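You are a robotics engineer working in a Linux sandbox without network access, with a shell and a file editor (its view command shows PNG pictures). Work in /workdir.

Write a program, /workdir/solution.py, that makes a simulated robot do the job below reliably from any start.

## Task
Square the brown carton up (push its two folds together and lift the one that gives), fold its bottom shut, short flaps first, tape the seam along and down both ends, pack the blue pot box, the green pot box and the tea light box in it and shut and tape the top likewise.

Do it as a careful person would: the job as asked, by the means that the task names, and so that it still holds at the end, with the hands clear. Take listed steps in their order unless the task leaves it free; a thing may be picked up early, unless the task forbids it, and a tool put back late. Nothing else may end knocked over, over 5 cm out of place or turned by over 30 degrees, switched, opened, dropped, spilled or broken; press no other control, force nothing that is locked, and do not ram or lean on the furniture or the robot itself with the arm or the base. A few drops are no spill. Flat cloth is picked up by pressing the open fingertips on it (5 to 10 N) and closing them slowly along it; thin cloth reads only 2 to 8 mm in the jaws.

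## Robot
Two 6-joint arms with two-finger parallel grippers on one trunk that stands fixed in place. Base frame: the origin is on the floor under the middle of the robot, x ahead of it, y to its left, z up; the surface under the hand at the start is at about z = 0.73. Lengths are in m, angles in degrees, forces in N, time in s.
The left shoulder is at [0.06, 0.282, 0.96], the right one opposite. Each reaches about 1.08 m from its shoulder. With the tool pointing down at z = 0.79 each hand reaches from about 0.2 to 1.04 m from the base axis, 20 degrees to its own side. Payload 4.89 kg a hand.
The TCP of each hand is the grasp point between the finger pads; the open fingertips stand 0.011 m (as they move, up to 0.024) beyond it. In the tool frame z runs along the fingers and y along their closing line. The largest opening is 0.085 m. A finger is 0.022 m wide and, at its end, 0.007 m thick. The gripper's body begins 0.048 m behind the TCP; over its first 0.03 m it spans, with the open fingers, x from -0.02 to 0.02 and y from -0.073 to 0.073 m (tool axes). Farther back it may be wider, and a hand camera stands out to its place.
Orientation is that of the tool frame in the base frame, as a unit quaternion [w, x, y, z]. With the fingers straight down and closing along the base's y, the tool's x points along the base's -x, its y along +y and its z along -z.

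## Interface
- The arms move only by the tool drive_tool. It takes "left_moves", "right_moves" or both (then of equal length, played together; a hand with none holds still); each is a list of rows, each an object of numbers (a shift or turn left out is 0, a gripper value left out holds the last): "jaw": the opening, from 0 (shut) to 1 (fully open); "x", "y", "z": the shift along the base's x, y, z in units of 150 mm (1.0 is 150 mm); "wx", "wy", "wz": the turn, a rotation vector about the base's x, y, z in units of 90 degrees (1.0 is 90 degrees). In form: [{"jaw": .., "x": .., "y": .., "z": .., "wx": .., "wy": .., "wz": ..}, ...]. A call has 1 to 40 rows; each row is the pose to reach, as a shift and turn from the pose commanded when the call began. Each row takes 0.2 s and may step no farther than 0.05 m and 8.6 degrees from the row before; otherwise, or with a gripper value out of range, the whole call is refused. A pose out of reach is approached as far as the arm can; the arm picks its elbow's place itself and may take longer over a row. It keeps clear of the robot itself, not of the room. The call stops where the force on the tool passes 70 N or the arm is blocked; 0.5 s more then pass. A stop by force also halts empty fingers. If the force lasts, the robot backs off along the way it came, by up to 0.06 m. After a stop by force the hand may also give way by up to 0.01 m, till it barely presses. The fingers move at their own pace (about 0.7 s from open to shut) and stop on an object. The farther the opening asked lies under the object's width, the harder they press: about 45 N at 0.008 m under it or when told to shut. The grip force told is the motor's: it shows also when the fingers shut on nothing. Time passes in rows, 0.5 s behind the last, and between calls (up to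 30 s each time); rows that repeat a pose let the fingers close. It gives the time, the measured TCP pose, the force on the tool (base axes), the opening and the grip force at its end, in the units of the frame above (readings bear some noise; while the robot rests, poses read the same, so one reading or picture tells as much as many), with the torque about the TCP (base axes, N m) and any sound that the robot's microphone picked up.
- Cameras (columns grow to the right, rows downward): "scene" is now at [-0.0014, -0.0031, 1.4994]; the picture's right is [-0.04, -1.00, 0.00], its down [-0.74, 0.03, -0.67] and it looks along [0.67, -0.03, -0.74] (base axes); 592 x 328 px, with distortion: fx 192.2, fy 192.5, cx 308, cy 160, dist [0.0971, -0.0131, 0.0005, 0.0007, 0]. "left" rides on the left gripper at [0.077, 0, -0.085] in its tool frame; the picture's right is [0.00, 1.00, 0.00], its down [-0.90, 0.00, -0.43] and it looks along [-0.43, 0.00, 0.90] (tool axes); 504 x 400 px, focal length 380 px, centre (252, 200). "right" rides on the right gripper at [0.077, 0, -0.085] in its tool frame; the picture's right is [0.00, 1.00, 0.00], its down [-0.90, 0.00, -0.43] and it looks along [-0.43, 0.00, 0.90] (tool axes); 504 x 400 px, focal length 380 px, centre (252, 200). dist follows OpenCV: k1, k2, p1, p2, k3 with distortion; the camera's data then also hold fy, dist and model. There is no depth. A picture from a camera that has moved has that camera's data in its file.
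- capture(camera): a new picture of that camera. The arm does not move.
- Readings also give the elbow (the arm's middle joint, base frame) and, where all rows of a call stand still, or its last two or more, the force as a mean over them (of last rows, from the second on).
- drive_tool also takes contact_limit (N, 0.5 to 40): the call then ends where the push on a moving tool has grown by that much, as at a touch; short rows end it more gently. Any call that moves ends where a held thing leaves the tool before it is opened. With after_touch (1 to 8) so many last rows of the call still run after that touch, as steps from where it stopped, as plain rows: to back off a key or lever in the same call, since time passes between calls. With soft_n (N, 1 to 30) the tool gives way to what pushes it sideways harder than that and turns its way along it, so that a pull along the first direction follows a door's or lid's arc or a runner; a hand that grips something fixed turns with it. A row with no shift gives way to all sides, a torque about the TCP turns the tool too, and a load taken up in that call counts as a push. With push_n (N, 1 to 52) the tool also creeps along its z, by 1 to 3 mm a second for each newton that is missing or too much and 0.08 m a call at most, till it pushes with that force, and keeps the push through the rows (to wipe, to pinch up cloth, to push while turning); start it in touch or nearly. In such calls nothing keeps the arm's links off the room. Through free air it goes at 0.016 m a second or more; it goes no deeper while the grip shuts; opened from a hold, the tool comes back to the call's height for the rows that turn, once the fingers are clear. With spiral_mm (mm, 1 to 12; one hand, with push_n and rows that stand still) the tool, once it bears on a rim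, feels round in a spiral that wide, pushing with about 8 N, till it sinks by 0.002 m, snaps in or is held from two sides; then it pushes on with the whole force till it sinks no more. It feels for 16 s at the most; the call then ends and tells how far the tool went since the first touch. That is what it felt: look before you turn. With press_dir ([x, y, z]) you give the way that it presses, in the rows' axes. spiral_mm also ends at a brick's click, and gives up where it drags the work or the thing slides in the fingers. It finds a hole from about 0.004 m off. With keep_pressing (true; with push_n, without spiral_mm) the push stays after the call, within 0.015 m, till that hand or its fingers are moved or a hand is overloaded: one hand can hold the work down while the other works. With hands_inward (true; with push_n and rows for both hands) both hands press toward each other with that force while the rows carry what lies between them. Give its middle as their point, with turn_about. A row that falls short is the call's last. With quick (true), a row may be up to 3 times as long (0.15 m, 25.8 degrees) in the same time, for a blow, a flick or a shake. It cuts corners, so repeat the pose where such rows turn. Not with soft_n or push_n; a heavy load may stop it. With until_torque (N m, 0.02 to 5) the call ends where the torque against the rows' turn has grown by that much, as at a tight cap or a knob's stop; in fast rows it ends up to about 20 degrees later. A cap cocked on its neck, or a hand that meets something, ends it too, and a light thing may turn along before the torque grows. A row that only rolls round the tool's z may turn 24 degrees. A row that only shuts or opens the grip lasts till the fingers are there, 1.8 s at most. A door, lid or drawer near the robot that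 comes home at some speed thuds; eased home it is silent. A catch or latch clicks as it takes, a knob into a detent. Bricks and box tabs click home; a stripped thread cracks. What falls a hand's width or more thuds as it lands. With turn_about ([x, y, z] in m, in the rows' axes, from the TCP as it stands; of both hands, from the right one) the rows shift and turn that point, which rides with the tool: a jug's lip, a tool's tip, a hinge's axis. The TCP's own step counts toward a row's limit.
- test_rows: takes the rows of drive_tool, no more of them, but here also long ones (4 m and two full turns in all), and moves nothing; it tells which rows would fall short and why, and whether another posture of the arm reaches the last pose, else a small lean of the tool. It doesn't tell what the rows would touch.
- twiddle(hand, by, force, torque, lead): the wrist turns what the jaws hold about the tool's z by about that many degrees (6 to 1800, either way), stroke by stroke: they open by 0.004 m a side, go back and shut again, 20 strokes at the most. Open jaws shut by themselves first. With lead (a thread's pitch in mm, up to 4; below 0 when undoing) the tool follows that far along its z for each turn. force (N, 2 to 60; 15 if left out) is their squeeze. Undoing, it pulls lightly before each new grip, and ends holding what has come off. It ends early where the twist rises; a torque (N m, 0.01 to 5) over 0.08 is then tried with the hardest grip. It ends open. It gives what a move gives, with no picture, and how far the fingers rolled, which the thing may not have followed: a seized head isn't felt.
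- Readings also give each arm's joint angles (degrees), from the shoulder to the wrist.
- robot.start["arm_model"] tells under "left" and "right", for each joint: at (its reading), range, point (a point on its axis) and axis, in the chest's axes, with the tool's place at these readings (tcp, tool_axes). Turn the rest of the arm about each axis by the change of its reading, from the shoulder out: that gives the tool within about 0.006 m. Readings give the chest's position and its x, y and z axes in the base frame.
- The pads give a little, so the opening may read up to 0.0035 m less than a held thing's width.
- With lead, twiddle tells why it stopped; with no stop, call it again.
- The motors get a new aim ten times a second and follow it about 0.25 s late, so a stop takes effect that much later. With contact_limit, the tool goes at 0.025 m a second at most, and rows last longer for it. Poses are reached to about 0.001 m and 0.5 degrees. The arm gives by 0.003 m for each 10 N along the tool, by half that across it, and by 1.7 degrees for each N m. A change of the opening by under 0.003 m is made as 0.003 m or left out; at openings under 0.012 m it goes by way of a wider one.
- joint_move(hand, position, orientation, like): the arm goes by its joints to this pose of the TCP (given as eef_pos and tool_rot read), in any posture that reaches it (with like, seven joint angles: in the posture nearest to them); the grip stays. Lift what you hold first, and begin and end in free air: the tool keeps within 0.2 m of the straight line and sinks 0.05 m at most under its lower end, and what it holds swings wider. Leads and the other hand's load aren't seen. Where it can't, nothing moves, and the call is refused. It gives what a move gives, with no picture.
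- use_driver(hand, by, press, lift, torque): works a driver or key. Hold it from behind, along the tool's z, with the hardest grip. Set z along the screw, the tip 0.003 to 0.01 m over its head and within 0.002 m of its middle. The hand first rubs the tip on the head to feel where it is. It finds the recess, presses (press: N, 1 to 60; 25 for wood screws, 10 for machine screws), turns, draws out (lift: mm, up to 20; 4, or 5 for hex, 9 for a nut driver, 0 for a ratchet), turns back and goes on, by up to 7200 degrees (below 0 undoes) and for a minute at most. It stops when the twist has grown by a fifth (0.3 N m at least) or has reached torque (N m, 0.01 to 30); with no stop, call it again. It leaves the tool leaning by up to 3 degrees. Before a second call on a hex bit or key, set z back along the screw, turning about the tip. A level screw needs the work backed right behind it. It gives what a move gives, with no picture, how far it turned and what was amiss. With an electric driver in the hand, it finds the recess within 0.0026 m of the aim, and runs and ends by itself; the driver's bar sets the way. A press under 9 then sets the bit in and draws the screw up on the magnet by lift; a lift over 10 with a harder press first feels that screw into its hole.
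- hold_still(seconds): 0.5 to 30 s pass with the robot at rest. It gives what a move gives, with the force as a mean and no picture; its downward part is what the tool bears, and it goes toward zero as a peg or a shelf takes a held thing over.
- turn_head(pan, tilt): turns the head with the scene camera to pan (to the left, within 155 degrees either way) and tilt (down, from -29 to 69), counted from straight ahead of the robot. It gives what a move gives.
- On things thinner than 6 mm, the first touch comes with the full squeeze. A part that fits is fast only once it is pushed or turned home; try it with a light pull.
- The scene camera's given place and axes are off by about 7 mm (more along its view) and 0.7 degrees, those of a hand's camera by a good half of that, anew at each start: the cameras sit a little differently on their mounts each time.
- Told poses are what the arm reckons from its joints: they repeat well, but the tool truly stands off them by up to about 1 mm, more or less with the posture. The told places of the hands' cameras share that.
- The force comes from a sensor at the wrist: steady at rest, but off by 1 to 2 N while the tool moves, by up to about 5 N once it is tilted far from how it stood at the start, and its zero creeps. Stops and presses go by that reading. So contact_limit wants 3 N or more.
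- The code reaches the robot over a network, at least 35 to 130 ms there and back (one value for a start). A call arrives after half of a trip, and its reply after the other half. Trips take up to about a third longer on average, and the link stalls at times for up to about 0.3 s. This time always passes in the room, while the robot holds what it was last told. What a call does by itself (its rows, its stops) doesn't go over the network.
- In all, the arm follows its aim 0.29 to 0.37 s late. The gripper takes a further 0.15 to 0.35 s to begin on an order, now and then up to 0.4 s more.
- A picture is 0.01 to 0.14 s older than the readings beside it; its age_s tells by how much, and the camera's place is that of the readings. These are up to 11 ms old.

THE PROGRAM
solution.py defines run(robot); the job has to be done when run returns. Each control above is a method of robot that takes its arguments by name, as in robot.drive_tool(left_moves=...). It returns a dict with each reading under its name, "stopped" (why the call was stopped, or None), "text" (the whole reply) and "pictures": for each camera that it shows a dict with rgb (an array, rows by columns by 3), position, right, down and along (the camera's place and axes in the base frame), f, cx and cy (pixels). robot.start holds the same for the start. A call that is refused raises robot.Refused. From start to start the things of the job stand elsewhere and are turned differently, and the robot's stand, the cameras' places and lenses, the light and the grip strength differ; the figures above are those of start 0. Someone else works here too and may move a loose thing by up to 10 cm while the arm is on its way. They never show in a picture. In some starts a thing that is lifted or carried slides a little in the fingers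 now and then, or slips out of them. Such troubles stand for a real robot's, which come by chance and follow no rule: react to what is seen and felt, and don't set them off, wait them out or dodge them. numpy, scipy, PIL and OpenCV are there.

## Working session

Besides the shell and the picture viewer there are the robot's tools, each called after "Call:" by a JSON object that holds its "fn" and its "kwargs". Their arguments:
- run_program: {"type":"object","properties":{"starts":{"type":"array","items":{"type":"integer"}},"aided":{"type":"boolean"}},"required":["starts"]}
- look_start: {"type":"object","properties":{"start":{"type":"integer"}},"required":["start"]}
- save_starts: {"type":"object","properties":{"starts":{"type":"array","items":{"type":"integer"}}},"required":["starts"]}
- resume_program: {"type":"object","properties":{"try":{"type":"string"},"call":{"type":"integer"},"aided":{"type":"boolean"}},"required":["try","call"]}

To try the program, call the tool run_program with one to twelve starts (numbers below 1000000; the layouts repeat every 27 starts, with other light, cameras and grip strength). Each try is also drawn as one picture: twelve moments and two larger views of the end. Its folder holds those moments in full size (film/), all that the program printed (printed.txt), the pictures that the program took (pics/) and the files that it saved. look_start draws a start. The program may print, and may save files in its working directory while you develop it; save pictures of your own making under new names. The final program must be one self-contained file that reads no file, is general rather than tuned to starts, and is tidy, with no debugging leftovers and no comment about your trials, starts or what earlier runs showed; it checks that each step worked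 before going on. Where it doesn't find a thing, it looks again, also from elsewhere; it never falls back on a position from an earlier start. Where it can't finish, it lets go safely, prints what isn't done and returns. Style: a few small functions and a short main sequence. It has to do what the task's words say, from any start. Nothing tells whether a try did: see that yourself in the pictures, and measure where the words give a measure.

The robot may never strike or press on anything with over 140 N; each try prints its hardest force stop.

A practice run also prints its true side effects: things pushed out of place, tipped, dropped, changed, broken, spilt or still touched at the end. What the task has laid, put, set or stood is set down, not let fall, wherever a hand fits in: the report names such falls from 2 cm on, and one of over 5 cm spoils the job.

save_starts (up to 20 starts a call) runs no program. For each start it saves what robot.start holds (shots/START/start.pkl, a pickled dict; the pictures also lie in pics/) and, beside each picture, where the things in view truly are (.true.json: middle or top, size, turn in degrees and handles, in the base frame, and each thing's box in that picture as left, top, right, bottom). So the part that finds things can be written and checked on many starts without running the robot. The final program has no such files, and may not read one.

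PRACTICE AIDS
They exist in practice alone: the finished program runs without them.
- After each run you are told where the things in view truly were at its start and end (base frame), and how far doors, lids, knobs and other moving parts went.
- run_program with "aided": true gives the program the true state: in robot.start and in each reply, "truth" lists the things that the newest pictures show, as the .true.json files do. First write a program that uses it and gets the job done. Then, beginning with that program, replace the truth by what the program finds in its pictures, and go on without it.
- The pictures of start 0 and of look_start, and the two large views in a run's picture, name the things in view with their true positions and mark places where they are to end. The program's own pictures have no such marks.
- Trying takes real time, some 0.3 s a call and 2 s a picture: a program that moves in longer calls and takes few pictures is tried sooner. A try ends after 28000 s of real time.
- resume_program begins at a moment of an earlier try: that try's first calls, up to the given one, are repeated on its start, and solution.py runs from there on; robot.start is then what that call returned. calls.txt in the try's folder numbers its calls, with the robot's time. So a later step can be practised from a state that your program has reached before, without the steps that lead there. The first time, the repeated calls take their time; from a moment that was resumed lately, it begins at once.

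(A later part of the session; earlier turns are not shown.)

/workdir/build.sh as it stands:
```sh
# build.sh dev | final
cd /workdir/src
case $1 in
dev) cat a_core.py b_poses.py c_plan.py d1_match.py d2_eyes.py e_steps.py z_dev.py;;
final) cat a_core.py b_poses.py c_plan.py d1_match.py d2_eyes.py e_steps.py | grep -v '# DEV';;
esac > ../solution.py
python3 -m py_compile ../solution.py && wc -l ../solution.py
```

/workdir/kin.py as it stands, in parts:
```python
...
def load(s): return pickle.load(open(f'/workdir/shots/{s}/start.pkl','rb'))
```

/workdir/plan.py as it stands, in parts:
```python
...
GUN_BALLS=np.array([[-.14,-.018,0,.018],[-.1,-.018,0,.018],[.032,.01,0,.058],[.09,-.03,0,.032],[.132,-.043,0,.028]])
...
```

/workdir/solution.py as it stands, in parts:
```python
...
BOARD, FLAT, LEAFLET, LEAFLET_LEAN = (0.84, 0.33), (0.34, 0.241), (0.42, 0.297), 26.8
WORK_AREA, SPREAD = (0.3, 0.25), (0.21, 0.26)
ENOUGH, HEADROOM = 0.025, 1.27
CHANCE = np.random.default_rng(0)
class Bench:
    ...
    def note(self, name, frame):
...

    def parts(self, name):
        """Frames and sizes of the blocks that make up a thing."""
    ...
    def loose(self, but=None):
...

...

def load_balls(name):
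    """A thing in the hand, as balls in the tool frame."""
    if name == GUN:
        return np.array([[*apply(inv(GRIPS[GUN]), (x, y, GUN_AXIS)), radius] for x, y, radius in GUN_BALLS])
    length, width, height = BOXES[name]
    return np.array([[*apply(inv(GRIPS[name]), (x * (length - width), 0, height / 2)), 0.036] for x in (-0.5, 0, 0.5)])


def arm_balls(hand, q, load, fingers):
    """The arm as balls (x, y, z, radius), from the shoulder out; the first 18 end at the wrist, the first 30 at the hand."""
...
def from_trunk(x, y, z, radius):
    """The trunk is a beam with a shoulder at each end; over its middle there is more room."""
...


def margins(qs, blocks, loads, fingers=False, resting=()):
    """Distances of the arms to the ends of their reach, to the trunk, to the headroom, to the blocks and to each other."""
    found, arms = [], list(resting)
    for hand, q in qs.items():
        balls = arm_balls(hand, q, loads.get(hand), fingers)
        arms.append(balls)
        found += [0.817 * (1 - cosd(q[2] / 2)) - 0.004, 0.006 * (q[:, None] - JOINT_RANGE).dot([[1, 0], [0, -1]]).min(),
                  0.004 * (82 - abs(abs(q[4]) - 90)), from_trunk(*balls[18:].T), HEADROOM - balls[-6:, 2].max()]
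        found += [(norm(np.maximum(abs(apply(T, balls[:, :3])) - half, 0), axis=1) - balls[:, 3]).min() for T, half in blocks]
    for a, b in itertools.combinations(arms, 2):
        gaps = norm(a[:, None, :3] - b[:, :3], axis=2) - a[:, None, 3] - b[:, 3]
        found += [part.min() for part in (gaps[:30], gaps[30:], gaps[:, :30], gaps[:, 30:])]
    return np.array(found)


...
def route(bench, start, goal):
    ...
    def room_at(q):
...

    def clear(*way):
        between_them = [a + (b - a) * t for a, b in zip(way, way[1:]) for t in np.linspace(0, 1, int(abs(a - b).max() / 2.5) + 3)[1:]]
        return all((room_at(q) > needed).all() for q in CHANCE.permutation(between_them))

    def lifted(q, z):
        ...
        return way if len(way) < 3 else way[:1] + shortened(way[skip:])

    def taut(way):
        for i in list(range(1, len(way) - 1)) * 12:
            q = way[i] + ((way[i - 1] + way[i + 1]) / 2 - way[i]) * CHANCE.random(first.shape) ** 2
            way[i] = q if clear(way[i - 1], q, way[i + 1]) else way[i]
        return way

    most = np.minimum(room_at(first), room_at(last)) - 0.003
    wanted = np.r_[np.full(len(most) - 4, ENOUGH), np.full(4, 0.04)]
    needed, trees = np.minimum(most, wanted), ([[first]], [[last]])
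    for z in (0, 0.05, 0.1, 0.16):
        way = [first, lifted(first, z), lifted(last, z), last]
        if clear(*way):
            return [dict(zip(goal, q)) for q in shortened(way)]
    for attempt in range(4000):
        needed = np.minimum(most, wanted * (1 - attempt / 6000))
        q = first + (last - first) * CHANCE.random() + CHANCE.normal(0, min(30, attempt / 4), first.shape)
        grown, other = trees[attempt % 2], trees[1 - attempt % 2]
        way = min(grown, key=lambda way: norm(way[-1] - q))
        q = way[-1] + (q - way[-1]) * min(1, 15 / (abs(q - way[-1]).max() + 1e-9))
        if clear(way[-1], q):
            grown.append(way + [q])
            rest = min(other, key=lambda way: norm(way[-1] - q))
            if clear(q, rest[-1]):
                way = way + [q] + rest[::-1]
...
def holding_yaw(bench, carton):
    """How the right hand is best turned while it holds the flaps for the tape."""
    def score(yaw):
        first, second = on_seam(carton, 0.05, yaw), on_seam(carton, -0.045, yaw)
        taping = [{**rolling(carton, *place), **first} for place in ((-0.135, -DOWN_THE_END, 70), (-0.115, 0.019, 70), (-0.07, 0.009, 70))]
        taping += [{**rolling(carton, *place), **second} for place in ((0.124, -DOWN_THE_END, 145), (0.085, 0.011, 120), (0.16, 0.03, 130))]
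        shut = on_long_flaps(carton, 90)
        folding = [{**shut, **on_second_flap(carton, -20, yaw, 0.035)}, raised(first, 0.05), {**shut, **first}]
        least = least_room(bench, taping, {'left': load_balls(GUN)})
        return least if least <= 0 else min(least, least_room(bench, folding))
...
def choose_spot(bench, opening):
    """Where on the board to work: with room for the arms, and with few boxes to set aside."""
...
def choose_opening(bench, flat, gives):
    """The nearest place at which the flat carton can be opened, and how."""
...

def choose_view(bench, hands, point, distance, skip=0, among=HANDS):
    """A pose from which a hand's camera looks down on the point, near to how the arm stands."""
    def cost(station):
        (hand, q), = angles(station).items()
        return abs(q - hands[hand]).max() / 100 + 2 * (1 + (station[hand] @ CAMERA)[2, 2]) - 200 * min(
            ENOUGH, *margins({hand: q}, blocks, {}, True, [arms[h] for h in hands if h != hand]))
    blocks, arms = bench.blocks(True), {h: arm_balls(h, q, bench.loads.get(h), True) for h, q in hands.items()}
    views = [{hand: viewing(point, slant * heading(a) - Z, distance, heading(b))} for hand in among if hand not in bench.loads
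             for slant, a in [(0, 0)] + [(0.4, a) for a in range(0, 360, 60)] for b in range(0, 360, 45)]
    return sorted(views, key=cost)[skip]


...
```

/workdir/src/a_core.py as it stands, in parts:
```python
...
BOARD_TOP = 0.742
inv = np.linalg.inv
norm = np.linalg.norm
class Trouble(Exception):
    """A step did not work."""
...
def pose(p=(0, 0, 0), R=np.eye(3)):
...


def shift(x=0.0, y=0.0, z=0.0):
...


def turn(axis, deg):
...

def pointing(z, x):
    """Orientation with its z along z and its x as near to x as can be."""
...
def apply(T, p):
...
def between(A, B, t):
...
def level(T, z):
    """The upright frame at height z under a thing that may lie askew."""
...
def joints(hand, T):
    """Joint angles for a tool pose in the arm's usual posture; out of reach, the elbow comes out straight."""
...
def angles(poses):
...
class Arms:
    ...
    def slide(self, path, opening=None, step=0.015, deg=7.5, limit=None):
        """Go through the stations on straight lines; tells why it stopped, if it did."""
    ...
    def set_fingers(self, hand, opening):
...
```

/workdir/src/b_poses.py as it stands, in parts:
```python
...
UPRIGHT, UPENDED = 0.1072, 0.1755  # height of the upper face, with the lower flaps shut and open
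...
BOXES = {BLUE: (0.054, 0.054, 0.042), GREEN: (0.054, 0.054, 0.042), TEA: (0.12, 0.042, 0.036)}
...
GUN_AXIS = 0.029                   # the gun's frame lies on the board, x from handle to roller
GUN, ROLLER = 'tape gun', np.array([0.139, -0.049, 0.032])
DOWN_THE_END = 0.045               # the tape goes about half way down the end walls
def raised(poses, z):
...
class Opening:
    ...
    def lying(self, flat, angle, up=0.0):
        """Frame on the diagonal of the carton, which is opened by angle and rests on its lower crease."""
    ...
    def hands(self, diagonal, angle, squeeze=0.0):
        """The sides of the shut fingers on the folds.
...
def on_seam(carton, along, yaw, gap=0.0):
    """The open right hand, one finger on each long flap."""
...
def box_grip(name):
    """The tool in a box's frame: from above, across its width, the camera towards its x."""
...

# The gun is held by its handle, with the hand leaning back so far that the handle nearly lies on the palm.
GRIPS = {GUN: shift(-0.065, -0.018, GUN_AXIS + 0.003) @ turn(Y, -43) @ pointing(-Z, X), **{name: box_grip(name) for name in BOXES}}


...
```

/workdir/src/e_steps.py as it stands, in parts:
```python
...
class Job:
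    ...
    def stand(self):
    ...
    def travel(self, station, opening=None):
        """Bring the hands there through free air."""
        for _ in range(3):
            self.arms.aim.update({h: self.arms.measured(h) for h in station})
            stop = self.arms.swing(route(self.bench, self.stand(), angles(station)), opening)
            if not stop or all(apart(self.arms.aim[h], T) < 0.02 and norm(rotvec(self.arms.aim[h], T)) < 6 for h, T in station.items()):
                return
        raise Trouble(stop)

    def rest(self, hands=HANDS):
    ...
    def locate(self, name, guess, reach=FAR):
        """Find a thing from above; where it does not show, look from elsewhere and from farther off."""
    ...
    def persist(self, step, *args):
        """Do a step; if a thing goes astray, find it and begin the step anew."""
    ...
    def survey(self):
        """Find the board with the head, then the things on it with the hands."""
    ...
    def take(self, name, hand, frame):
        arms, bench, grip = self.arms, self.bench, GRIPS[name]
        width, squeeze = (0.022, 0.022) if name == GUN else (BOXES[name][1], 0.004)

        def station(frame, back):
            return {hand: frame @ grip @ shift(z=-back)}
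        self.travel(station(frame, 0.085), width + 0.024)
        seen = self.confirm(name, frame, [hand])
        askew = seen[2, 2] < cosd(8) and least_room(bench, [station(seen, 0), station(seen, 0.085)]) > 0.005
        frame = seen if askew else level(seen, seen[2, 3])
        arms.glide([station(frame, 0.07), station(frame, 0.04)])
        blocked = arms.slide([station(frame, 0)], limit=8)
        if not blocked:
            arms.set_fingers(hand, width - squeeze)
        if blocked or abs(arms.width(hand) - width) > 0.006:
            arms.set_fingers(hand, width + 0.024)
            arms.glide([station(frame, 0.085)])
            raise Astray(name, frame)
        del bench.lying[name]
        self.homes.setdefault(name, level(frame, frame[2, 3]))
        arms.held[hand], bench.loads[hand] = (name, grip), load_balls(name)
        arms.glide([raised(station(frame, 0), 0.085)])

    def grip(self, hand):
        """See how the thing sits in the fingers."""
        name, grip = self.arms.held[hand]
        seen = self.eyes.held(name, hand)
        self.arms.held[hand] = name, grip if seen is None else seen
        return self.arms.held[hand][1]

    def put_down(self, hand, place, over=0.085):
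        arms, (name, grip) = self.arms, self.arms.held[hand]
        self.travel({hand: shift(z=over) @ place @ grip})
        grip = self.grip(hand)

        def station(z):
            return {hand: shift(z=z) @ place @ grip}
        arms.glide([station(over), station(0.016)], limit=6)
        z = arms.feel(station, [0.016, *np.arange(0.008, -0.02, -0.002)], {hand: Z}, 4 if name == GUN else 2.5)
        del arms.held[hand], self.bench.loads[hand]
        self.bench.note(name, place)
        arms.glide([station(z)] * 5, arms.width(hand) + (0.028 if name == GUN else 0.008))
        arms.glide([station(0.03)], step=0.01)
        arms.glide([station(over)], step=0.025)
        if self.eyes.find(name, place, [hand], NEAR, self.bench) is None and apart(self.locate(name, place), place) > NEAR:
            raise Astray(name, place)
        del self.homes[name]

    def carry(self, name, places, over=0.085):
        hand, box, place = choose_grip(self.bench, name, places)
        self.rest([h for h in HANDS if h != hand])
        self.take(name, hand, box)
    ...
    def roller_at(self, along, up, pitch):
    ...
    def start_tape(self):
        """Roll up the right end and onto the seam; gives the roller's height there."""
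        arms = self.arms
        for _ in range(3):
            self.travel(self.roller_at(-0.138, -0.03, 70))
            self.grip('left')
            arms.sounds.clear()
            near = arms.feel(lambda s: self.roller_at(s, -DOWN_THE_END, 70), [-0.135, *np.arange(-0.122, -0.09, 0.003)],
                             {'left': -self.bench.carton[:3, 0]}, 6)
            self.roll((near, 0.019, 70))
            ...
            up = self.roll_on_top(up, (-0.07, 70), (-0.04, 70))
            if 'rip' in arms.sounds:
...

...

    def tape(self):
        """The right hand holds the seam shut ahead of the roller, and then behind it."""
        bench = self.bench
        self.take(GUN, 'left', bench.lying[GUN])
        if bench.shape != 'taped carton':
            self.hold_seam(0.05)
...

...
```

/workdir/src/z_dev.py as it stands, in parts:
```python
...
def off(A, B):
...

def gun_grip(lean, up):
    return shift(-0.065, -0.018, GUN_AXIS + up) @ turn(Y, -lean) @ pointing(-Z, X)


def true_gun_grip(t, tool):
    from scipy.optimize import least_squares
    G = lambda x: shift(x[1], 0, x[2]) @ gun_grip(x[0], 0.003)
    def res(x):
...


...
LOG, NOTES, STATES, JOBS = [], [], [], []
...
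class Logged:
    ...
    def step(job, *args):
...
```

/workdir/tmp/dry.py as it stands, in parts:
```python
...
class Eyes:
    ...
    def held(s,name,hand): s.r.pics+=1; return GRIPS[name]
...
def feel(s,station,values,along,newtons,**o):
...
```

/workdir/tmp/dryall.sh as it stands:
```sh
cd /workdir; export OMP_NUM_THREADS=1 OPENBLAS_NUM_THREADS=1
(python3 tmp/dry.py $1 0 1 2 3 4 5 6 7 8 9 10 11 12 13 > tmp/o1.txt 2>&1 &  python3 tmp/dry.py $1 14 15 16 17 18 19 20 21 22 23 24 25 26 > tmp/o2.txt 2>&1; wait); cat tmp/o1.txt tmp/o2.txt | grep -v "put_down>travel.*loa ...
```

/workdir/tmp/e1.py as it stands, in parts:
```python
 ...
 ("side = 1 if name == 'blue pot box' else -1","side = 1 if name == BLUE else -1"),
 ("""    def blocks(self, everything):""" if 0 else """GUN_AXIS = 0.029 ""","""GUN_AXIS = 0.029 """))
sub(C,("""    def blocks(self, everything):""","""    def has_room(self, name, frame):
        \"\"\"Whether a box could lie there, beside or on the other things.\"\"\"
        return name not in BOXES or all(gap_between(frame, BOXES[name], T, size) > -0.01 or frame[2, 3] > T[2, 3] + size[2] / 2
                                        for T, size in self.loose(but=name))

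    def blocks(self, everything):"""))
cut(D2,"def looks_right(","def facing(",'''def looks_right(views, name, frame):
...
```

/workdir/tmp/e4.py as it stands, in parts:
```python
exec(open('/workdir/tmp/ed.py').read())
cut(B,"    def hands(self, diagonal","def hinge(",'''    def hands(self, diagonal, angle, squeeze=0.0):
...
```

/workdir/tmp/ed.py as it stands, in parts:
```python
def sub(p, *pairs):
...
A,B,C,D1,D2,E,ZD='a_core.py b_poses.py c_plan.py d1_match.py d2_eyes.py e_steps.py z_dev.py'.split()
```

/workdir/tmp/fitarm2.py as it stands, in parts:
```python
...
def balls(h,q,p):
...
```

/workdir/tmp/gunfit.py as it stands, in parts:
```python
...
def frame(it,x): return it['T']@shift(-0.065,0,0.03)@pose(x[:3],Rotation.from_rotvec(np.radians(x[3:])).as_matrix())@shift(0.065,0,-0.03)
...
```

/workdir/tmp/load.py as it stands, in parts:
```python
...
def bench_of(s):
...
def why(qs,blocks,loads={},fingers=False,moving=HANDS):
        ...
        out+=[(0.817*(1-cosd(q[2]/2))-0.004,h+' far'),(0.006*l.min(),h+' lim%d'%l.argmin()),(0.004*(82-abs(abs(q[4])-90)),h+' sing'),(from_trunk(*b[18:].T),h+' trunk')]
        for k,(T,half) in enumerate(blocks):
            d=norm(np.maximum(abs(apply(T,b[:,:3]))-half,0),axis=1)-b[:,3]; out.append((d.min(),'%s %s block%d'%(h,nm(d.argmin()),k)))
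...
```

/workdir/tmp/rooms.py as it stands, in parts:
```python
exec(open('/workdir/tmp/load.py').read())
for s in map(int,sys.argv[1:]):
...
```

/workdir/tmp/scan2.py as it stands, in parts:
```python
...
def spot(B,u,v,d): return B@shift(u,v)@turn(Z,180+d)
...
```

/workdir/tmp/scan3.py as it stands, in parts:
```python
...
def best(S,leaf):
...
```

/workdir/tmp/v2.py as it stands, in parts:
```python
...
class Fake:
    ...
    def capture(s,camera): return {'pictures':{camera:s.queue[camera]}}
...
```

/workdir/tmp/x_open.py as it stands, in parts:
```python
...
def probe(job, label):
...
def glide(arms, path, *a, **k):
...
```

Call:
{"fn": "run_program", "kwargs": {"starts": [4], "aided": true}}

```text
start 4: the program ran to its end; ended at 8 s after 62 calls; force stops 0; side effects: none; picture: runs/054_start4/film.png
truly, at the start (base frame, m): brown carton middle [0.624, 0.172, 0.744], turned -131.0 degrees; blue pot box middle [0.505, -0.244, 0.763], turned -149.0 degrees; brown carton inside top [0.59, 0.202, 0.815], turned -131.0 degrees; green pot box middle [0.302, 0.008, 0.763], turned 87.0 degrees; tea light box middle [0.371, -0.048, 0.76], turned 59.0 degrees; brown carton right top flap middle [0.575, -0.01, 0.746], turned to -0.0 degrees (shut 90.0, open 0.0); brown carton back top flap middle [0.597, 0.01, 0.753], turned to 0.0 degrees (shut 90.0, open 0.0); brown carton left bottom flap middle [0.581, 0.249, 0.75], turned to 0.0 degrees (shut 90.0, open 0.0); brown carton right wall middle [0.512, 0.044, 0.746], turned to 2.0 degrees (shut 90.0, open 0.0); brown carton front bottom flap middle [0.559, 0.229, 0.744], turned to 0.0 degrees (shut 90.0, open 0.0); brown carton back wall middle [0.532, 0.067, 0.753], turned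 to 178.0 degrees (shut 90.0, open 0.0); brown carton left wall middle [0.644, 0.195, 0.75], turned to 2.0 degrees (shut 90.0, open 0.0); red tape gun middle [0.843, 0.333, 0.771], turned -50.0 degrees; carton leaflet middle [0.842, -0.158, 0.863], turned -138.0 degrees; brown carton left top flap middle [0.706, 0.141, 0.75], turned to 0.0 degrees (shut 90.0, open 0.0); brown carton back bottom flap middle [0.467, 0.123, 0.753], turned to 0.0 degrees (shut 90.0, open 0.0)
truly, at the end (base frame, m): brown carton middle [0.624, 0.172, 0.744], turned -131.0 degrees; brown carton inside top [0.59, 0.202, 0.815], turned -131.0 degrees; green pot box middle [0.302, 0.008, 0.763], turned 87.0 degrees; tea light box middle [0.371, -0.048, 0.76], turned 59.0 degrees; brown carton right wall middle [0.512, 0.044, 0.746], turned to 2.0 degrees (shut 90.0, open 0.0); brown carton back wall middle [0.532, 0.067, 0.753], turned to 178.0 degrees (shut 90.0, open 0.0); brown carton back top flap middle [0.597, 0.01, 0.753], turned to 0.0 degrees (shut 90.0, open 0.0); brown carton back bottom flap middle [0.467, 0.123, 0.753], turned to 0.0 degrees (shut 90.0, open 0.0); packing board middle [0.631, 0.116, 0.736], turned -135.0 degrees; brown carton front top flap middle [0.689, 0.116, 0.744], turned to 0.0 degrees (shut 90.0, open 0.0); brown carton front bottom flap middle [0.559, 0.229, 0.744], turned to 0.0 degrees (shut 90.0, open 0.0); brown carton left wall middle [0.644, 0.195, 0.75], turned to 2.0 degrees (shut 90.0, open 0.0); brown carton left top flap middle [0.706, 0.141, 0.75], turned to 0.0 degrees (shut 90.0, open 0.0); brown carton left bottom flap middle [0.581, 0.249, 0.75], turned to 0.0 degrees (shut 90.0, open 0.0)
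truly, parts that move: brown carton right top flap turns from 90 (shut) to 0 (open) degrees: -0 at the start, -0 to -0 on the way, -0 at the end; brown carton back top flap turns from 90 (shut) to 0 (open) degrees: 0 at the start, 0 to 0 on the way, 0 at the end; brown carton left bottom flap turns from 90 (shut) to 0 (open) degrees: 0 at the start, 0 to 0 on the way, 0 at the end; brown carton right wall turns from 90 (shut) to 0 (open) degrees: 2 at the start, 2 to 2 on the way, 2 at the end; brown carton front bottom flap turns from 90 (shut) to 0 (open) degrees: 0 at the start, 0 to 0 on the way, 0 at the end; brown carton back wall turns from 90 (shut) to 0 (open) degrees: 178 at the start, 178 to 178 on the way, 178 at the end; brown carton left wall turns from 90 (shut) to 0 (open) degrees: 2 at the start, 2 to 2 on the way, 2 at the end; brown carton left top flap turns from 90 (shut) to 0 (open) degrees: 0 at the start, 0 to 0 on the way, 0 at the end
None
right hand would fall short: row 9, 10, 11, 12, 13, 14, 15, 16, 17, 18, 19, 20, 21, 22, 23, 24, 25, 26, 27, 28, 29, 30, 31, 32, 33, 34, 35, 36, 37, 38, 39 (row 9: the arm would meet the robot's body; short by 0.004 m and 0.0 degrees; no clear posture reaches the last pose from here)
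```

```bash
cd /workdir; export OMP_NUM_THREADS=1; python3 - <<'E'
import sys; sys.path.insert(0,'/workdir/tmp')
from load import *
P=pickle.load(open('runs/054_start4/probe.pkl','rb'))
for info,path,t in P:
    m=re.search(r'\(row (\d+): ([^;]*);',t)
    i=int(m.group(1))-1 if m else len(path)-1
    if i<8: print(info,'early',i); continue
    q=joints('right',path[i]); B=arm_balls('right',q,None,False)
    k=18+(B[18:,0]-B[18:,3]).argmin()
    print(info,i,m and m.group(2)[-12:],q.round(),k,B[k,:3],'%.3f'%from_trunk(*B[18:].T))
E
```

```text
(40, 0.05, -70, 0.0735) 8 robot's body [ 52.  52. 116. 205. 157. -30.] 24 [ 0.195 -0.025  0.821] 0.083
(40, 0.05, -70, 0.125) 32 robot's body [ 73.  28. 128. 136. 161.  30.] 24 [ 0.03  -0.058  0.989] -0.082
(40, 0.05, -62, 0.0735) 34 robot's body [ 74.  32. 130. 150. 154.  26.] 24 [ 0.023 -0.073  0.951] -0.089
(40, 0.05, -62, 0.125) 35 robot's body [ 75.  23. 129. 139. 154.  28.] 24 [ 0.017 -0.073  1.007] -0.084
(40, 0.05, -55, 0.0735) 36 robot's body [ 74.  29. 132. 154. 148.  25.] 24 [ 0.017 -0.087  0.965] -0.095
(40, 0.05, -55, 0.125) 38 None [ 76.  20. 131. 140. 148.  29.] 24 [ 0.005 -0.087  1.023] -0.072
(40, 0.05, -45, 0.0735) 38 robot's body [ 73.  24. 135. 160. 140.  23.] 24 [ 0.015 -0.107  0.98 ] -0.097
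(40, 0.05, -45, 0.125) 38 None [ 73.  16. 134. 150. 140.  23.] 24 [ 0.015 -0.107  1.031] -0.027
(40, 0.05, -35, 0.0735) 38 None [ 69.  21. 139. 168. 131.  18.] 24 [ 0.028 -0.127  0.987] -0.084
(40, 0.05, -35, 0.125) 38 None [ 69.  11. 137. 157. 131.  18.] 24 [ 0.028 -0.127  1.039] -0.014
(40, 0.13, -70, 0.0735) 29 robot's body [ 73.  41. 114. 135. 161.  30.] 24 [0.055 0.022 0.938] -0.057
(40, 0.13, -70, 0.125) 29 robot's body [ 73.  34. 114. 128. 161.  30.] 24 [0.055 0.022 0.989] -0.057
(40, 0.13, -62, 0.0735) 33 robot's body [ 75.  37. 116. 138. 154.  30.] 24 [0.035 0.008 0.958] -0.077
(40, 0.13, -62, 0.125) 32 robot's body [ 74.  30. 116. 133. 154.  28.] 24 [0.041 0.007 1.006] -0.060
(40, 0.13, -55, 0.0735) 36 robot's body [ 77.  33. 119. 141. 148.  30.] 24 [ 0.022 -0.007  0.973] -0.090
(40, 0.13, -55, 0.125) 38 None [ 78.  26. 118. 130. 148.  33.] 24 [ 0.01  -0.006  1.03 ] -0.072
(40, 0.13, -45, 0.0735) 38 robot's body [ 76.  29. 122. 149. 140.  27.] 24 [ 0.021 -0.028  0.987] -0.091
(40, 0.13, -45, 0.125) 38 None [ 76.  23. 121. 141. 140.  27.] 24 [ 0.021 -0.028  1.038] -0.021
(40, 0.13, -35, 0.0735) 38 None [ 73.  26. 126. 157. 132.  23.] 24 [ 0.035 -0.05   0.994] -0.077
(40, 0.13, -35, 0.125) 38 None [ 73.  19. 125. 149. 132.  23.] 24 [ 0.035 -0.05   1.045] -0.007
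(40, 0.2, -70, 0.0735) 13 he other arm [ 64.  52.  98. 157. 162.   1.] 24 [0.162 0.093 0.879] 0.050
(40, 0.2, -70, 0.125) 11 he other arm [ 63.  47.  98. 156. 162.  -3.] 24 [0.176 0.095 0.922] 0.064
(40, 0.2, -62, 0.0735) 14 he other arm [ 64.  48. 100. 158. 154.   3.] 24 [0.162 0.084 0.905] 0.050
(40, 0.2, -62, 0.125) 13 he other arm [ 63.  43. 100. 154. 154.   1.] 24 [0.169 0.085 0.954] 0.057
(40, 0.2, -55, 0.0735) 17 he other arm [ 64.  44. 103. 156. 148.   6.] 24 [0.149 0.071 0.93 ] 0.037
(40, 0.2, -55, 0.125) 16 he other arm [ 64.  39. 103. 152. 148.   5.] 24 [0.156 0.072 0.979] 0.044
(40, 0.2, -45, 0.0735) 38 robot's body [ 78.  35. 110. 140. 140.  29.] 24 [0.025 0.041 0.991] -0.087
(40, 0.2, -45, 0.125) 38 None [ 78.  29. 109. 133. 140.  29.] 24 [0.025 0.041 1.043] -0.017
(40, 0.2, -35, 0.0735) 38 None [ 75.  31. 114. 149. 132.  26.] 24 [0.039 0.018 0.998] -0.073
(40, 0.2, -35, 0.125) 38 None [ 75.  25. 113. 142. 132.  26.] 24 [0.039 0.018 1.05 ] -0.003
(60, 0.05, -70, 0.0735) 13 robot's body [ 44.  56. 127. 247. 135. -62.] 24 [ 0.196 -0.099  0.783] 0.084
(60, 0.05, -70, 0.125) 16 robot's body [ 47.  47. 132. 241. 137. -60.] 24 [ 0.173 -0.103  0.836] 0.061
(60, 0.05, -62, 0.0735) 13 robot's body [ 43.  50. 131. 237. 130. -54.] 24 [ 0.196 -0.114  0.821] 0.084
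(60, 0.05, -62, 0.125) 38 None [ 70.  34. 145. 212. 149. -25.] 24 [ 0.011 -0.166  0.908] -0.101
(60, 0.05, -55, 0.0735) 38 None [ 67.  40. 146. 218. 142. -22.] 24 [ 0.019 -0.173  0.883] -0.093
(60, 0.05, -55, 0.125) 38 None [ 67.  27. 147. 206. 142. -22.] 24 [ 0.019 -0.173  0.934] -0.093
(60, 0.05, -45, 0.0735) 38 None [ 63.  32. 149. 213. 131. -20.] 24 [ 0.033 -0.182  0.915] -0.079
(60, 0.05, -45, 0.125) 38 None [ 63.  19. 149. 199. 131. -20.] 24 [ 0.033 -0.182  0.966] -0.079
(60, 0.05, -35, 0.0735) 38 None [ 57.  25. 151. 208. 120. -20.] 24 [ 0.05  -0.192  0.941] -0.062
(60, 0.05, -35, 0.125) 38 None [ 57.  11. 150. 193. 120. -20.] 24 [ 0.05  -0.192  0.993] -0.062
(60, 0.13, -70, 0.0735) 13 robot's body [ 52.  56. 116. 233. 142. -57.] 24 [ 0.197 -0.03   0.787] 0.085
(60, 0.13, -70, 0.125) 18 robot's body [ 56.  47. 122. 226. 145. -53.] 24 [ 0.158 -0.037  0.842] 0.046
(60, 0.13, -62, 0.0735) 14 robot's body [ 51.  50. 121. 223. 136. -48.] 24 [ 0.19  -0.047  0.826] 0.078
(60, 0.13, -62, 0.125) 38 None [ 74.  34. 133. 195. 151. -18.] 24 [ 0.016 -0.094  0.919] -0.096
(60, 0.13, -55, 0.0735) 38 None [ 72.  38. 134. 199. 144. -15.] 24 [ 0.025 -0.101  0.893] -0.087
(60, 0.13, -55, 0.125) 38 None [ 72.  29. 135. 191. 144. -15.] 24 [ 0.025 -0.101  0.944] -0.087
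(60, 0.13, -45, 0.0735) 38 None [ 68.  32. 137. 196. 134. -14.] 24 [ 0.041 -0.111  0.923] -0.071
(60, 0.13, -45, 0.125) 38 None [ 68.  23. 137. 186. 134. -14.] 24 [ 0.041 -0.111  0.975] -0.071
(60, 0.13, -35, 0.0735) 38 None [ 63.  27. 139. 193. 123. -13.] 24 [ 0.06  -0.122  0.948] -0.052
(60, 0.13, -35, 0.125) 38 None [ 63.  17. 138. 183. 123. -13.] 24 [ 0.06  -0.122  0.999] -0.052
(60, 0.2, -70, 0.0735) 13 robot's body [ 57.  58. 106. 221. 146. -53.] 24 [0.198 0.032 0.791] 0.086
(60, 0.2, -70, 0.125) 38 None [ 78.  42. 121. 187. 160. -18.] 24 [ 0.011 -0.021  0.894] -0.101
(60, 0.2, -62, 0.0735) 15 robot's body [ 57.  51. 112. 211. 141. -42.] 24 [0.185 0.012 0.832] 0.073
(60, 0.2, -62, 0.125) 38 None [ 76.  36. 123. 182. 152. -13.] 24 [ 0.019 -0.029  0.927] -0.093
(60, 0.2, -55, 0.0735) 38 None [ 74.  40. 123. 187. 146. -11.] 24 [ 0.029 -0.035  0.899] -0.083
(60, 0.2, -55, 0.125) 38 None [ 74.  32. 124. 180. 146. -11.] 24 [ 0.029 -0.035  0.951] -0.083
(60, 0.2, -45, 0.0735) 38 None [ 71.  35. 126. 185. 135.  -9.] 24 [ 0.046 -0.046  0.929] -0.066
(60, 0.2, -45, 0.125) 38 None [ 71.  27. 126. 177. 135.  -9.] 24 [ 0.046 -0.046  0.98 ] -0.066
(60, 0.2, -35, 0.0735) 38 None [ 67.  30. 128. 184. 125.  -9.] 24 [ 0.066 -0.058  0.953] -0.046
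(60, 0.2, -35, 0.125) 38 None [ 67.  22. 127. 175. 125.  -9.] 24 [ 0.066 -0.058  1.004] 0.024
```

```bash
cd /workdir; cp -r src old/src_053
cat > tmp/e5.py <<'E'
exec(open('/workdir/tmp/ed.py').read())
sub(B,("""# The gun is held by its handle, with the hand leaning back so far that the handle nearly lies on the palm.
GRIPS = {GUN: shift(-0.065, -0.018, GUN_AXIS + 0.003) @ turn(Y, -43) @ pointing(-Z, X), **{name: box_grip(name) for name in BOXES}}
""","""def gun_grip(lean):
    return shift(-0.065, -0.018, GUN_AXIS + 0.003) @ turn(Y, -lean) @ pointing(-Z, X)


# The gun is held by its handle, with the hand leaning back so far that the handle nearly lies on the palm.
GRIPS = {GUN: gun_grip(43), **{name: box_grip(name) for name in BOXES}}
"""))
sub(C,("""WORK_AREA, SPREAD =""","""# The furniture around the board, as foot and size in its frame: the table, the counter, what stands on that, and two walls.
FURNITURE = [((0, 0, -1.005), (3, 3, 1)), ((0.6, 0.9, 0), (1, 0.8, 0.16)), ((0.6, 0.78, 0), (0.6, 0.4, 0.36)),
             ((0.97, 0, 0), (0.5, 3, 1)), ((0, -0.78, 0), (3, 0.5, 1))]
PLINTH = shift(-0.14), (0.6, 0.6, 0.8)  # the robot's own
WORK_AREA, SPREAD ="""),
("""    def blocks(self, everything):
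        \"\"\"Things to keep clear of, each as the inverse of its frame and its half size.\"\"\"
        things = [(self.board @ shift(z=-1.005), (3, 3, 1)), (self.leaflet @ turn(X, LEAFLET_LEAN) @ shift(0, -0.045, -0.15), (0.42, 0.09, 0.3))]
        if everything:
            things += self.loose() + (self.parts(self.shape) if self.shape else [])
        return [(inv(T @ shift(z=size[2] / 2)), np.array(size) / 2) for T, size in things]
""","""    def blocks(self, everything, but=None):
        \"\"\"Things to keep clear of: the inverses of their frames, and their half sizes.\"\"\"
        things = [(self.board @ shift(*foot), size) for foot, size in FURNITURE]
        things += [PLINTH, (self.leaflet @ turn(X, LEAFLET_LEAN) @ shift(0, -0.045, -0.15), (0.42, 0.09, 0.3))]
        if everything:
            things += self.loose(but) + (self.parts(self.shape) if self.shape else [])
        return inv([T @ shift(z=size[2] / 2) for T, size in things]), np.array([size for _, size in things]) / 2
"""),
("""def load_balls(name):
    \"\"\"A thing in the hand, as balls in the tool frame.\"\"\"
    if name == GUN:
        return np.array([[*apply(inv(GRIPS[GUN]), (x, y, GUN_AXIS)), radius] for x, y, radius in GUN_BALLS])
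    length, width, height = BOXES[name]
    return np.array([[*apply(inv(GRIPS[name]), (x * (length - width), 0, height / 2)), 0.036] for x in (-0.5, 0, 0.5)])
""","""def load_balls(name, grip):
    \"\"\"A thing in the hand, as balls in the tool frame.\"\"\"
    if name == GUN:
        return np.array([[*apply(inv(grip), (x, y, GUN_AXIS)), radius] for x, y, radius in GUN_BALLS])
    length, width, height = BOXES[name]
    return np.array([[*apply(inv(grip), (x * (length - width), 0, height / 2)), 0.036] for x in (-0.5, 0, 0.5)])
"""),
("""    found, arms = [], list(resting)
""","""    found, arms, (into, halves) = [], list(resting), blocks
"""),
("""        found += [(norm(np.maximum(abs(apply(T, balls[:, :3])) - half, 0), axis=1) - balls[:, 3]).min() for T, half in blocks]
""","""        beyond = abs(into[:, :3, :3] @ balls[:, :3].T + into[:, :3, 3:]) - halves[:, :, None]
        found += list((norm(np.maximum(beyond, 0), axis=1) - balls[:, 3]).min(axis=1))
"""),
("""        return all((room_at(q) > needed).all() for q in CHANCE.permutation(between_them))
""","""        return all((room_at(q) > needed(q)).all() for q in CHANCE.permutation(between_them))
"""),
("""    def clear(*way):
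""","""    def needed(q):
        \"\"\"Near its ends, the way may be as tight as these are.\"\"\"
        return np.min([wanted] + [room - 0.003 + 0.0006 * abs(q - end).max() for end, room in ends], axis=0)

    def clear(*way):
"""),
("""    most = np.minimum(room_at(first), room_at(last)) - 0.003
    wanted = np.r_[np.full(len(most) - 4, ENOUGH), np.full(4, 0.04)]
    needed, trees = np.minimum(most, wanted), ([[first]], [[last]])
""","""    ends, trees = [(q, room_at(q)) for q in (first, last)], ([[first]], [[last]])
    wanted = np.r_[np.full(len(ends[0][1]) - 4, ENOUGH), np.full(4, 0.04)]
"""),
("""        needed = np.minimum(most, wanted * (1 - attempt / 6000))
""","""        wanted *= 0.9997
"""),
("{'left': load_balls(GUN)}","{'left': load_balls(GUN, GRIPS[GUN])}"),
("""def choose_view(""","""def gun_room(bench, hands, grip, frames):
    \"\"\"The room for the left hand on the gun's handle, with the gun at those frames.\"\"\"
    blocks, right = bench.blocks(True, but=GUN), arm_balls('right', hands['right'], None, True)
    return min(ENOUGH, *(margins(angles({'left': T @ grip @ shift(z=-back)}), blocks, {}, False, [right]).min()
                         for T in frames for back in (0, 0.085)))


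def choose_view("""))
sub(E,("""        for _ in range(3):
            try:
                return step(*args)""","""        for _ in range(5):
            try:
                return step(*args)"""),
("""        arms.held[hand], bench.loads[hand] = (name, grip), load_balls(name)
        arms.glide([raised(station(frame, 0), 0.085)])
""","""        arms.held[hand] = name, grip
        arms.glide([raised(station(frame, 0), 0.085)])
        self.grip(hand)
"""),
("""        self.arms.held[hand] = name, grip if seen is None else seen
        return self.arms.held[hand][1]
""","""        grip = grip if seen is None else seen
        self.arms.held[hand], self.bench.loads[hand] = (name, grip), load_balls(name, grip)
        return grip
"""),
("""        self.travel({hand: shift(z=over) @ place @ grip})
        grip = self.grip(hand)

        def station(z):
            return {hand: shift(z=z) @ place @ grip}
        arms.glide([station(over), station(0.016)], limit=6)
        z = arms.feel(station, [0.016, *np.arange(0.008, -0.02, -0.002)], {hand: Z}, 4 if name == GUN else 2.5)
""","""
        def station(z):
            return {hand: shift(z=z) @ place @ grip}
        self.travel(station(over))
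        for last_try in (False, False, True):
            grip = self.grip(hand)
            if not arms.slide([station(over), station(0.016)], limit=6):
                z = arms.feel(station, [0.016, *np.arange(0.008, -0.02, -0.002)], {hand: Z}, 4 if name == GUN else 2.5)
                break
            z = arms.aim[hand][2, 3] - station(0)[hand][2, 3]
            if last_try and (name == GUN or z < 0.03):
                break
            arms.glide([station(over)])
        else:
            raise Trouble('something is in the place of the %s' % name)
"""),
("""        arms.glide([station(0.03)], step=0.01)
        arms.glide([station(over)], step=0.025)
""","""        arms.glide([station(z + 0.03)], step=0.01)
        arms.glide([station(max(over, z + 0.05))], step=0.025)
"""),
("""            self.travel(self.roller_at(-0.138, -0.03, 70))
            self.grip('left')
""","""            self.travel(self.roller_at(-0.155, -0.02, 70))
            self.grip('left')
"""),
("""    def tape(self):
        \"\"\"The right hand holds the seam shut ahead of the roller, and then behind it.\"\"\"
        bench = self.bench
        self.take(GUN, 'left', bench.lying[GUN])
""","""    def draw_gun(self, here, home):
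        \"\"\"Draw the gun back along the board by its handle, with the hand as steep as there is room for.\"\"\"
        arms, way = self.arms, [between(here, home, t) for t in np.linspace(0, 1, 6)]
        grip, _ = best([gun_grip(lean) @ turn(Z, roll) for roll in (0, 180) for lean in (20, 5, -10)],
                       lambda grip: gun_room(self.bench, self.stand(), grip, way))
        self.travel({'left': here @ grip @ shift(z=-0.085)}, 0.046)
        if not arms.slide([{'left': here @ grip}], limit=8):
            arms.set_fingers('left', 0)
            arms.slide([{'left': shift(z=0.012) @ T @ grip} for T in way] + [{'left': home @ grip}], limit=15)
            arms.set_fingers('left', 0.05)
        self.bench.note(GUN, level(arms.aim['left'] @ inv(grip), BOARD_TOP))
        arms.glide([{'left': arms.aim['left'] @ shift(z=-0.085)}])
        self.locate(GUN, self.bench.lying[GUN])

    def take_gun(self):
        \"\"\"If it has slipped out before, it may lie where there is no room for the usual grip.\"\"\"
        for _ in range(3):
            if GUN in self.homes and gun_room(self.bench, self.stand(), GRIPS[GUN], [self.bench.lying[GUN]]) < 0.005:
                self.draw_gun(self.bench.lying[GUN], self.homes[GUN])
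        self.take(GUN, 'left', self.bench.lying[GUN])

    def tape(self):
        \"\"\"The right hand holds the seam shut ahead of the roller, and then behind it.\"\"\"
        bench = self.bench
        self.take_gun()
"""))
sub(ZD,("def gun_grip(lean, up):","def gun_grip2(lean, up):"),("@ gun_grip(x[0], 0.003)","@ gun_grip2(x[0], 0.003)"))
sub('/workdir/tmp/load.py',("for k,(T,half) in enumerate(blocks):","for k,(T,half) in enumerate(zip(*blocks)):"))
E
python3 tmp/e5.py; cat tmp/ed.py; cat tmp/rooms.py
```

```text
def sub(p, *pairs):
    p='/workdir/src/'+p if '/' not in p else p
    s=open(p).read()
    for a,b in pairs:
        assert s.count(a)==1,(p,a,s.count(a))
        s=s.replace(a,b)
    open(p,'w').write(s)
def cut(p,a,b,new):
    p='/workdir/src/'+p if '/' not in p else p
    s=open(p).read(); i=s.index(a); j=s.index(b,i) if b else len(s); open(p,'w').write(s[:i]+new+s[j:])
A,B,C,D1,D2,E,ZD='a_core.py b_poses.py c_plan.py d1_match.py d2_eyes.py e_steps.py z_dev.py'.split()
exec(open('/workdir/tmp/load.py').read())
for s in map(int,sys.argv[1:]):
    b=bench_of(s); t=time.time(); flat=b.carton if b.carton[:3,0]@b.board[:3,0]>0 else b.carton@turn(Z,180)
    place,op=choose_opening(b,flat,1); spot=choose_spot(b,op); low,high=spot@shift(z=UPRIGHT),spot@shift(z=UPENDED)
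    print(s,spot[:2,3],round(azimuth(spot[:3,0])),'on board',(inv(b.board)@spot)[:2,3],'room %.3f'%spot_room(b,spot,op,-1),[(y,round(float(r),3)) for y,r in (holding_yaw(b,high),holding_yaw(b,low),tipping_tilt(b,spot))],len(in_the_way(b,opening_area(flat)+opening_area(place),spot)),'over %.3f'%overhang(b,spot,(LENGTH,WIDTH)),'%.0f s'%(time.time()-t))
```

```bash
cd /workdir; export OMP_NUM_THREADS=1 OPENBLAS_NUM_THREADS=1; python3 - <<'E'
exec(open('/workdir/tmp/ed.py').read())
sub(C,("((-0.135, -DOWN_THE_END, 70), (-0.115, 0.019, 70), (-0.07, 0.009, 70))]","((-0.15, -0.03, 70), (-0.115, 0.019, 70), (-0.07, 0.009, 70))]"))
sub(E,("self.roller_at(-0.155, -0.02, 70)","self.roller_at(-0.15, -0.03, 70)"))
E
time bash tmp/dryall.sh | grep -v load-knuckle | cut -c1-170
```

```text
start 0 calls 390 pics 59 sim 753 s cpu 22 
start 1 calls 390 pics 59 sim 749 s cpu 19 
start 2 calls 339 pics 50 sim 660 s cpu 22 
      route ['persist', 'tape', 'start_tape'] 1.0 s 6 217 129 top 1.11 elbow 95
start 3 calls 317 pics 46 sim 621 s cpu 18 
start 4 calls 336 pics 50 sim 657 s cpu 11 
start 5 calls 316 pics 46 sim 617 s cpu 12 
start 6 calls 339 pics 50 sim 664 s cpu 18 
start 7 calls 317 pics 46 sim 620 s cpu 17 
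start 8 calls 317 pics 46 sim 621 s cpu 12 
start 9 calls 358 pics 54 sim 686 s cpu 17 
start 10 calls 358 pics 54 sim 690 s cpu 20 
      route ['persist', 'tape', 'start_tape'] 1.1 s 6 197 116 top 1.10 elbow 83
start 11 calls 378 pics 58 sim 737 s cpu 18 
start 12 calls 359 pics 54 sim 697 s cpu 17 
start 13 calls 317 pics 46 sim 619 s cpu 10 
start 14 calls 317 pics 46 sim 617 s cpu 11 
start 15 calls 317 pics 46 sim 621 s cpu 11 
start 16 calls 338 pics 50 sim 663 s cpu 15 
start 17 calls 337 pics 50 sim 654 s cpu 26 
start 18 calls 319 pics 46 sim 622 s cpu 14 
start 19 calls 361 pics 54 sim 697 s cpu 13 
start 20 calls 341 pics 50 sim 670 s cpu 12 
start 21 calls 359 pics 54 sim 685 s cpu 15 
      route ['persist', 'tape', 'start_tape'] 3.3 s 6 214 121 top 1.14 elbow 84
start 22 calls 338 pics 50 sim 660 s cpu 19 
start 23 calls 338 pics 50 sim 655 s cpu 20 
      route ['persist', 'tape', 'start_tape'] 1.3 s 6 226 135 top 1.07 elbow 97
start 24 calls 318 pics 46 sim 628 s cpu 14 
start 25 calls 324 pics 47 sim 633 s cpu 13 
start 26 calls 339 pics 50 sim 666 s cpu 16 
real	3m54.721s
user	5m59.174s
sys	0m0.488s
```

```bash
cd /workdir; export OMP_NUM_THREADS=1 OPENBLAS_NUM_THREADS=1; cat > tmp/t14.py <<'E'
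exec(open('/workdir/tmp/load.py').read())
rng=np.random.default_rng(1); import collections
tot=collections.Counter()
for s in (0,1,2,6,10,17,22,23):
    b=bench_of(s); flat=b.carton if b.carton[:3,0]@b.board[:3,0]>0 else b.carton@turn(Z,180)
    place,op=choose_opening(b,flat,1); spot=choose_spot(b,op); c=spot@shift(z=UPENDED); b.note('shut carton',c)
    home=b.lying[GUN]; b.lying={GUN:home}; yaw=holding_yaw(b,c)[0]
    hands=angles({'right':on_seam(c,0.05,yaw)['right'],'left':home@GRIPS[GUN]})
    out=[]
    for k in range(30):
        dx,dy,w=rng.uniform(-0.15,0.06),rng.uniform(-0.1,0.16),rng.uniform(-60,60)
        here=pose(b.board[:3,:3]@[dx,dy,0])@home@turn(Z,w); b.lying[GUN]=here
        r0=gun_room(b,hands,GRIPS[GUN],[here])
        if r0>0.005: tot['std']+=1; continue
        way=[between(here,home,t) for t in np.linspace(0,1,6)]
        opts=[(lean,roll) for roll in (0,180) for lean in (20,5,-10)]
        o,r=best(opts,lambda o: gun_room(b,hands,gun_grip(o[0])@turn(Z,o[1]),way))
        tot['draw' if r>0.003 else 'none']+=1; tot[o]+=1
        if r<=0.003: out.append('(%.2f %.2f %.0f: %.3f %s)'%(dx,dy,w,r,why(angles({'left':here@gun_grip(o[0])@turn(Z,o[1])}),b.blocks(True,but=GUN))))
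    print(s,'home room %.3f'%gun_room(b,hands,GRIPS[GUN],[home]),*out[:4])
print(tot)
E
python3 tmp/t14.py
```

```text
0 home room 0.025
1 home room 0.025
2 home room 0.025 (0.02 -0.08 -49: -0.004 (0.006, 'left far'))
6 home room 0.025
10 home room 0.025
17 home room 0.025 (0.01 -0.01 -50: -0.004 (0.005, 'left far'))
22 home room 0.025
23 home room 0.025 (-0.10 -0.02 55: -0.027 (-0.027, 'left cam block7')) (-0.14 -0.09 44: -0.036 (-0.013, 'left w3 block7'))
Counter({'std': 152, 'draw': 84, (20, 0): 53, (20, 180): 17, (5, 0): 6, (-10, 0): 6, (5, 180): 4, 'none': 4, (-10, 180): 2})
```

```bash
cd /workdir; bash build.sh dev; cat > tmp/x_draw.py <<'E'


def practice(robot):
    job = Job(robot); JOBS[:] = [job]
    job.survey()
    b = job.bench
    home = b.lying[GUN]
    rng = np.random.default_rng(int(robot.start['pictures']['scene']['rgb'].sum()))
    job.rest(['right'])
    for k in range(2):
        job.persist(job.take_gun)
        for _ in range(200):
            dx, dy, w = rng.uniform(-0.05, 0.05), rng.uniform(0.05, 0.14), rng.uniform(-35, 35)
            away = pose(b.board[:3, :3] @ [dx, dy, 0]) @ home @ turn(Z, w)
            if gun_room(b, job.stand(), GRIPS[GUN], [away]) < 0.0 and gun_room(b, job.stand(), GRIPS[GUN], [shift(z=0.075) @ away]) > 0.012:
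                break
        NOTES.append('away %.2f %.2f %.0f' % (dx, dy, w))
        job.arms.glide([{'left': shift(z=0.085) @ away @ GRIPS[GUN]}])
        del job.arms.held['left'], b.loads['left']
        job.arms.set_fingers('left', 0.06)
        job.locate(GUN, away)
        NOTES.append('lies %s room %.3f' % (off(home, b.lying[GUN]), gun_room(b, job.stand(), GRIPS[GUN], [b.lying[GUN]])))
        job.persist(job.take_gun)
        job.persist(job.put_down, 'left', job.homes[GUN])
    job.rest()


def run(robot):
    logged = Logged(robot)
    try:
        practice(logged)
    except Exception:
        print(traceback.format_exc(limit=-3))
    logged.capture(camera='scene')
    print('; '.join(dict.fromkeys(NOTES))[:600])
    open('log.txt', 'w').write('\n'.join(LOG) + '\n')
    pickle.dump(logged.shots, open('shots.pkl', 'wb'))
E
sed -i 's/def practice(robot):/def practice(robot):/; s/    try:\n        practice/X/' tmp/x_draw.py; python3 - <<'E'
s=open('/workdir/tmp/x_draw.py').read()
s=s.replace("        practice(logged)\n","        (lambda r: practice(r))(logged)\n")
open('/workdir/tmp/x_draw.py','w').write(s)
E
cat tmp/x_draw.py >> solution.py; python3 -c "import ast;ast.parse(open('/workdir/solution.py').read())"
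```

```text
1721 ../solution.py
```

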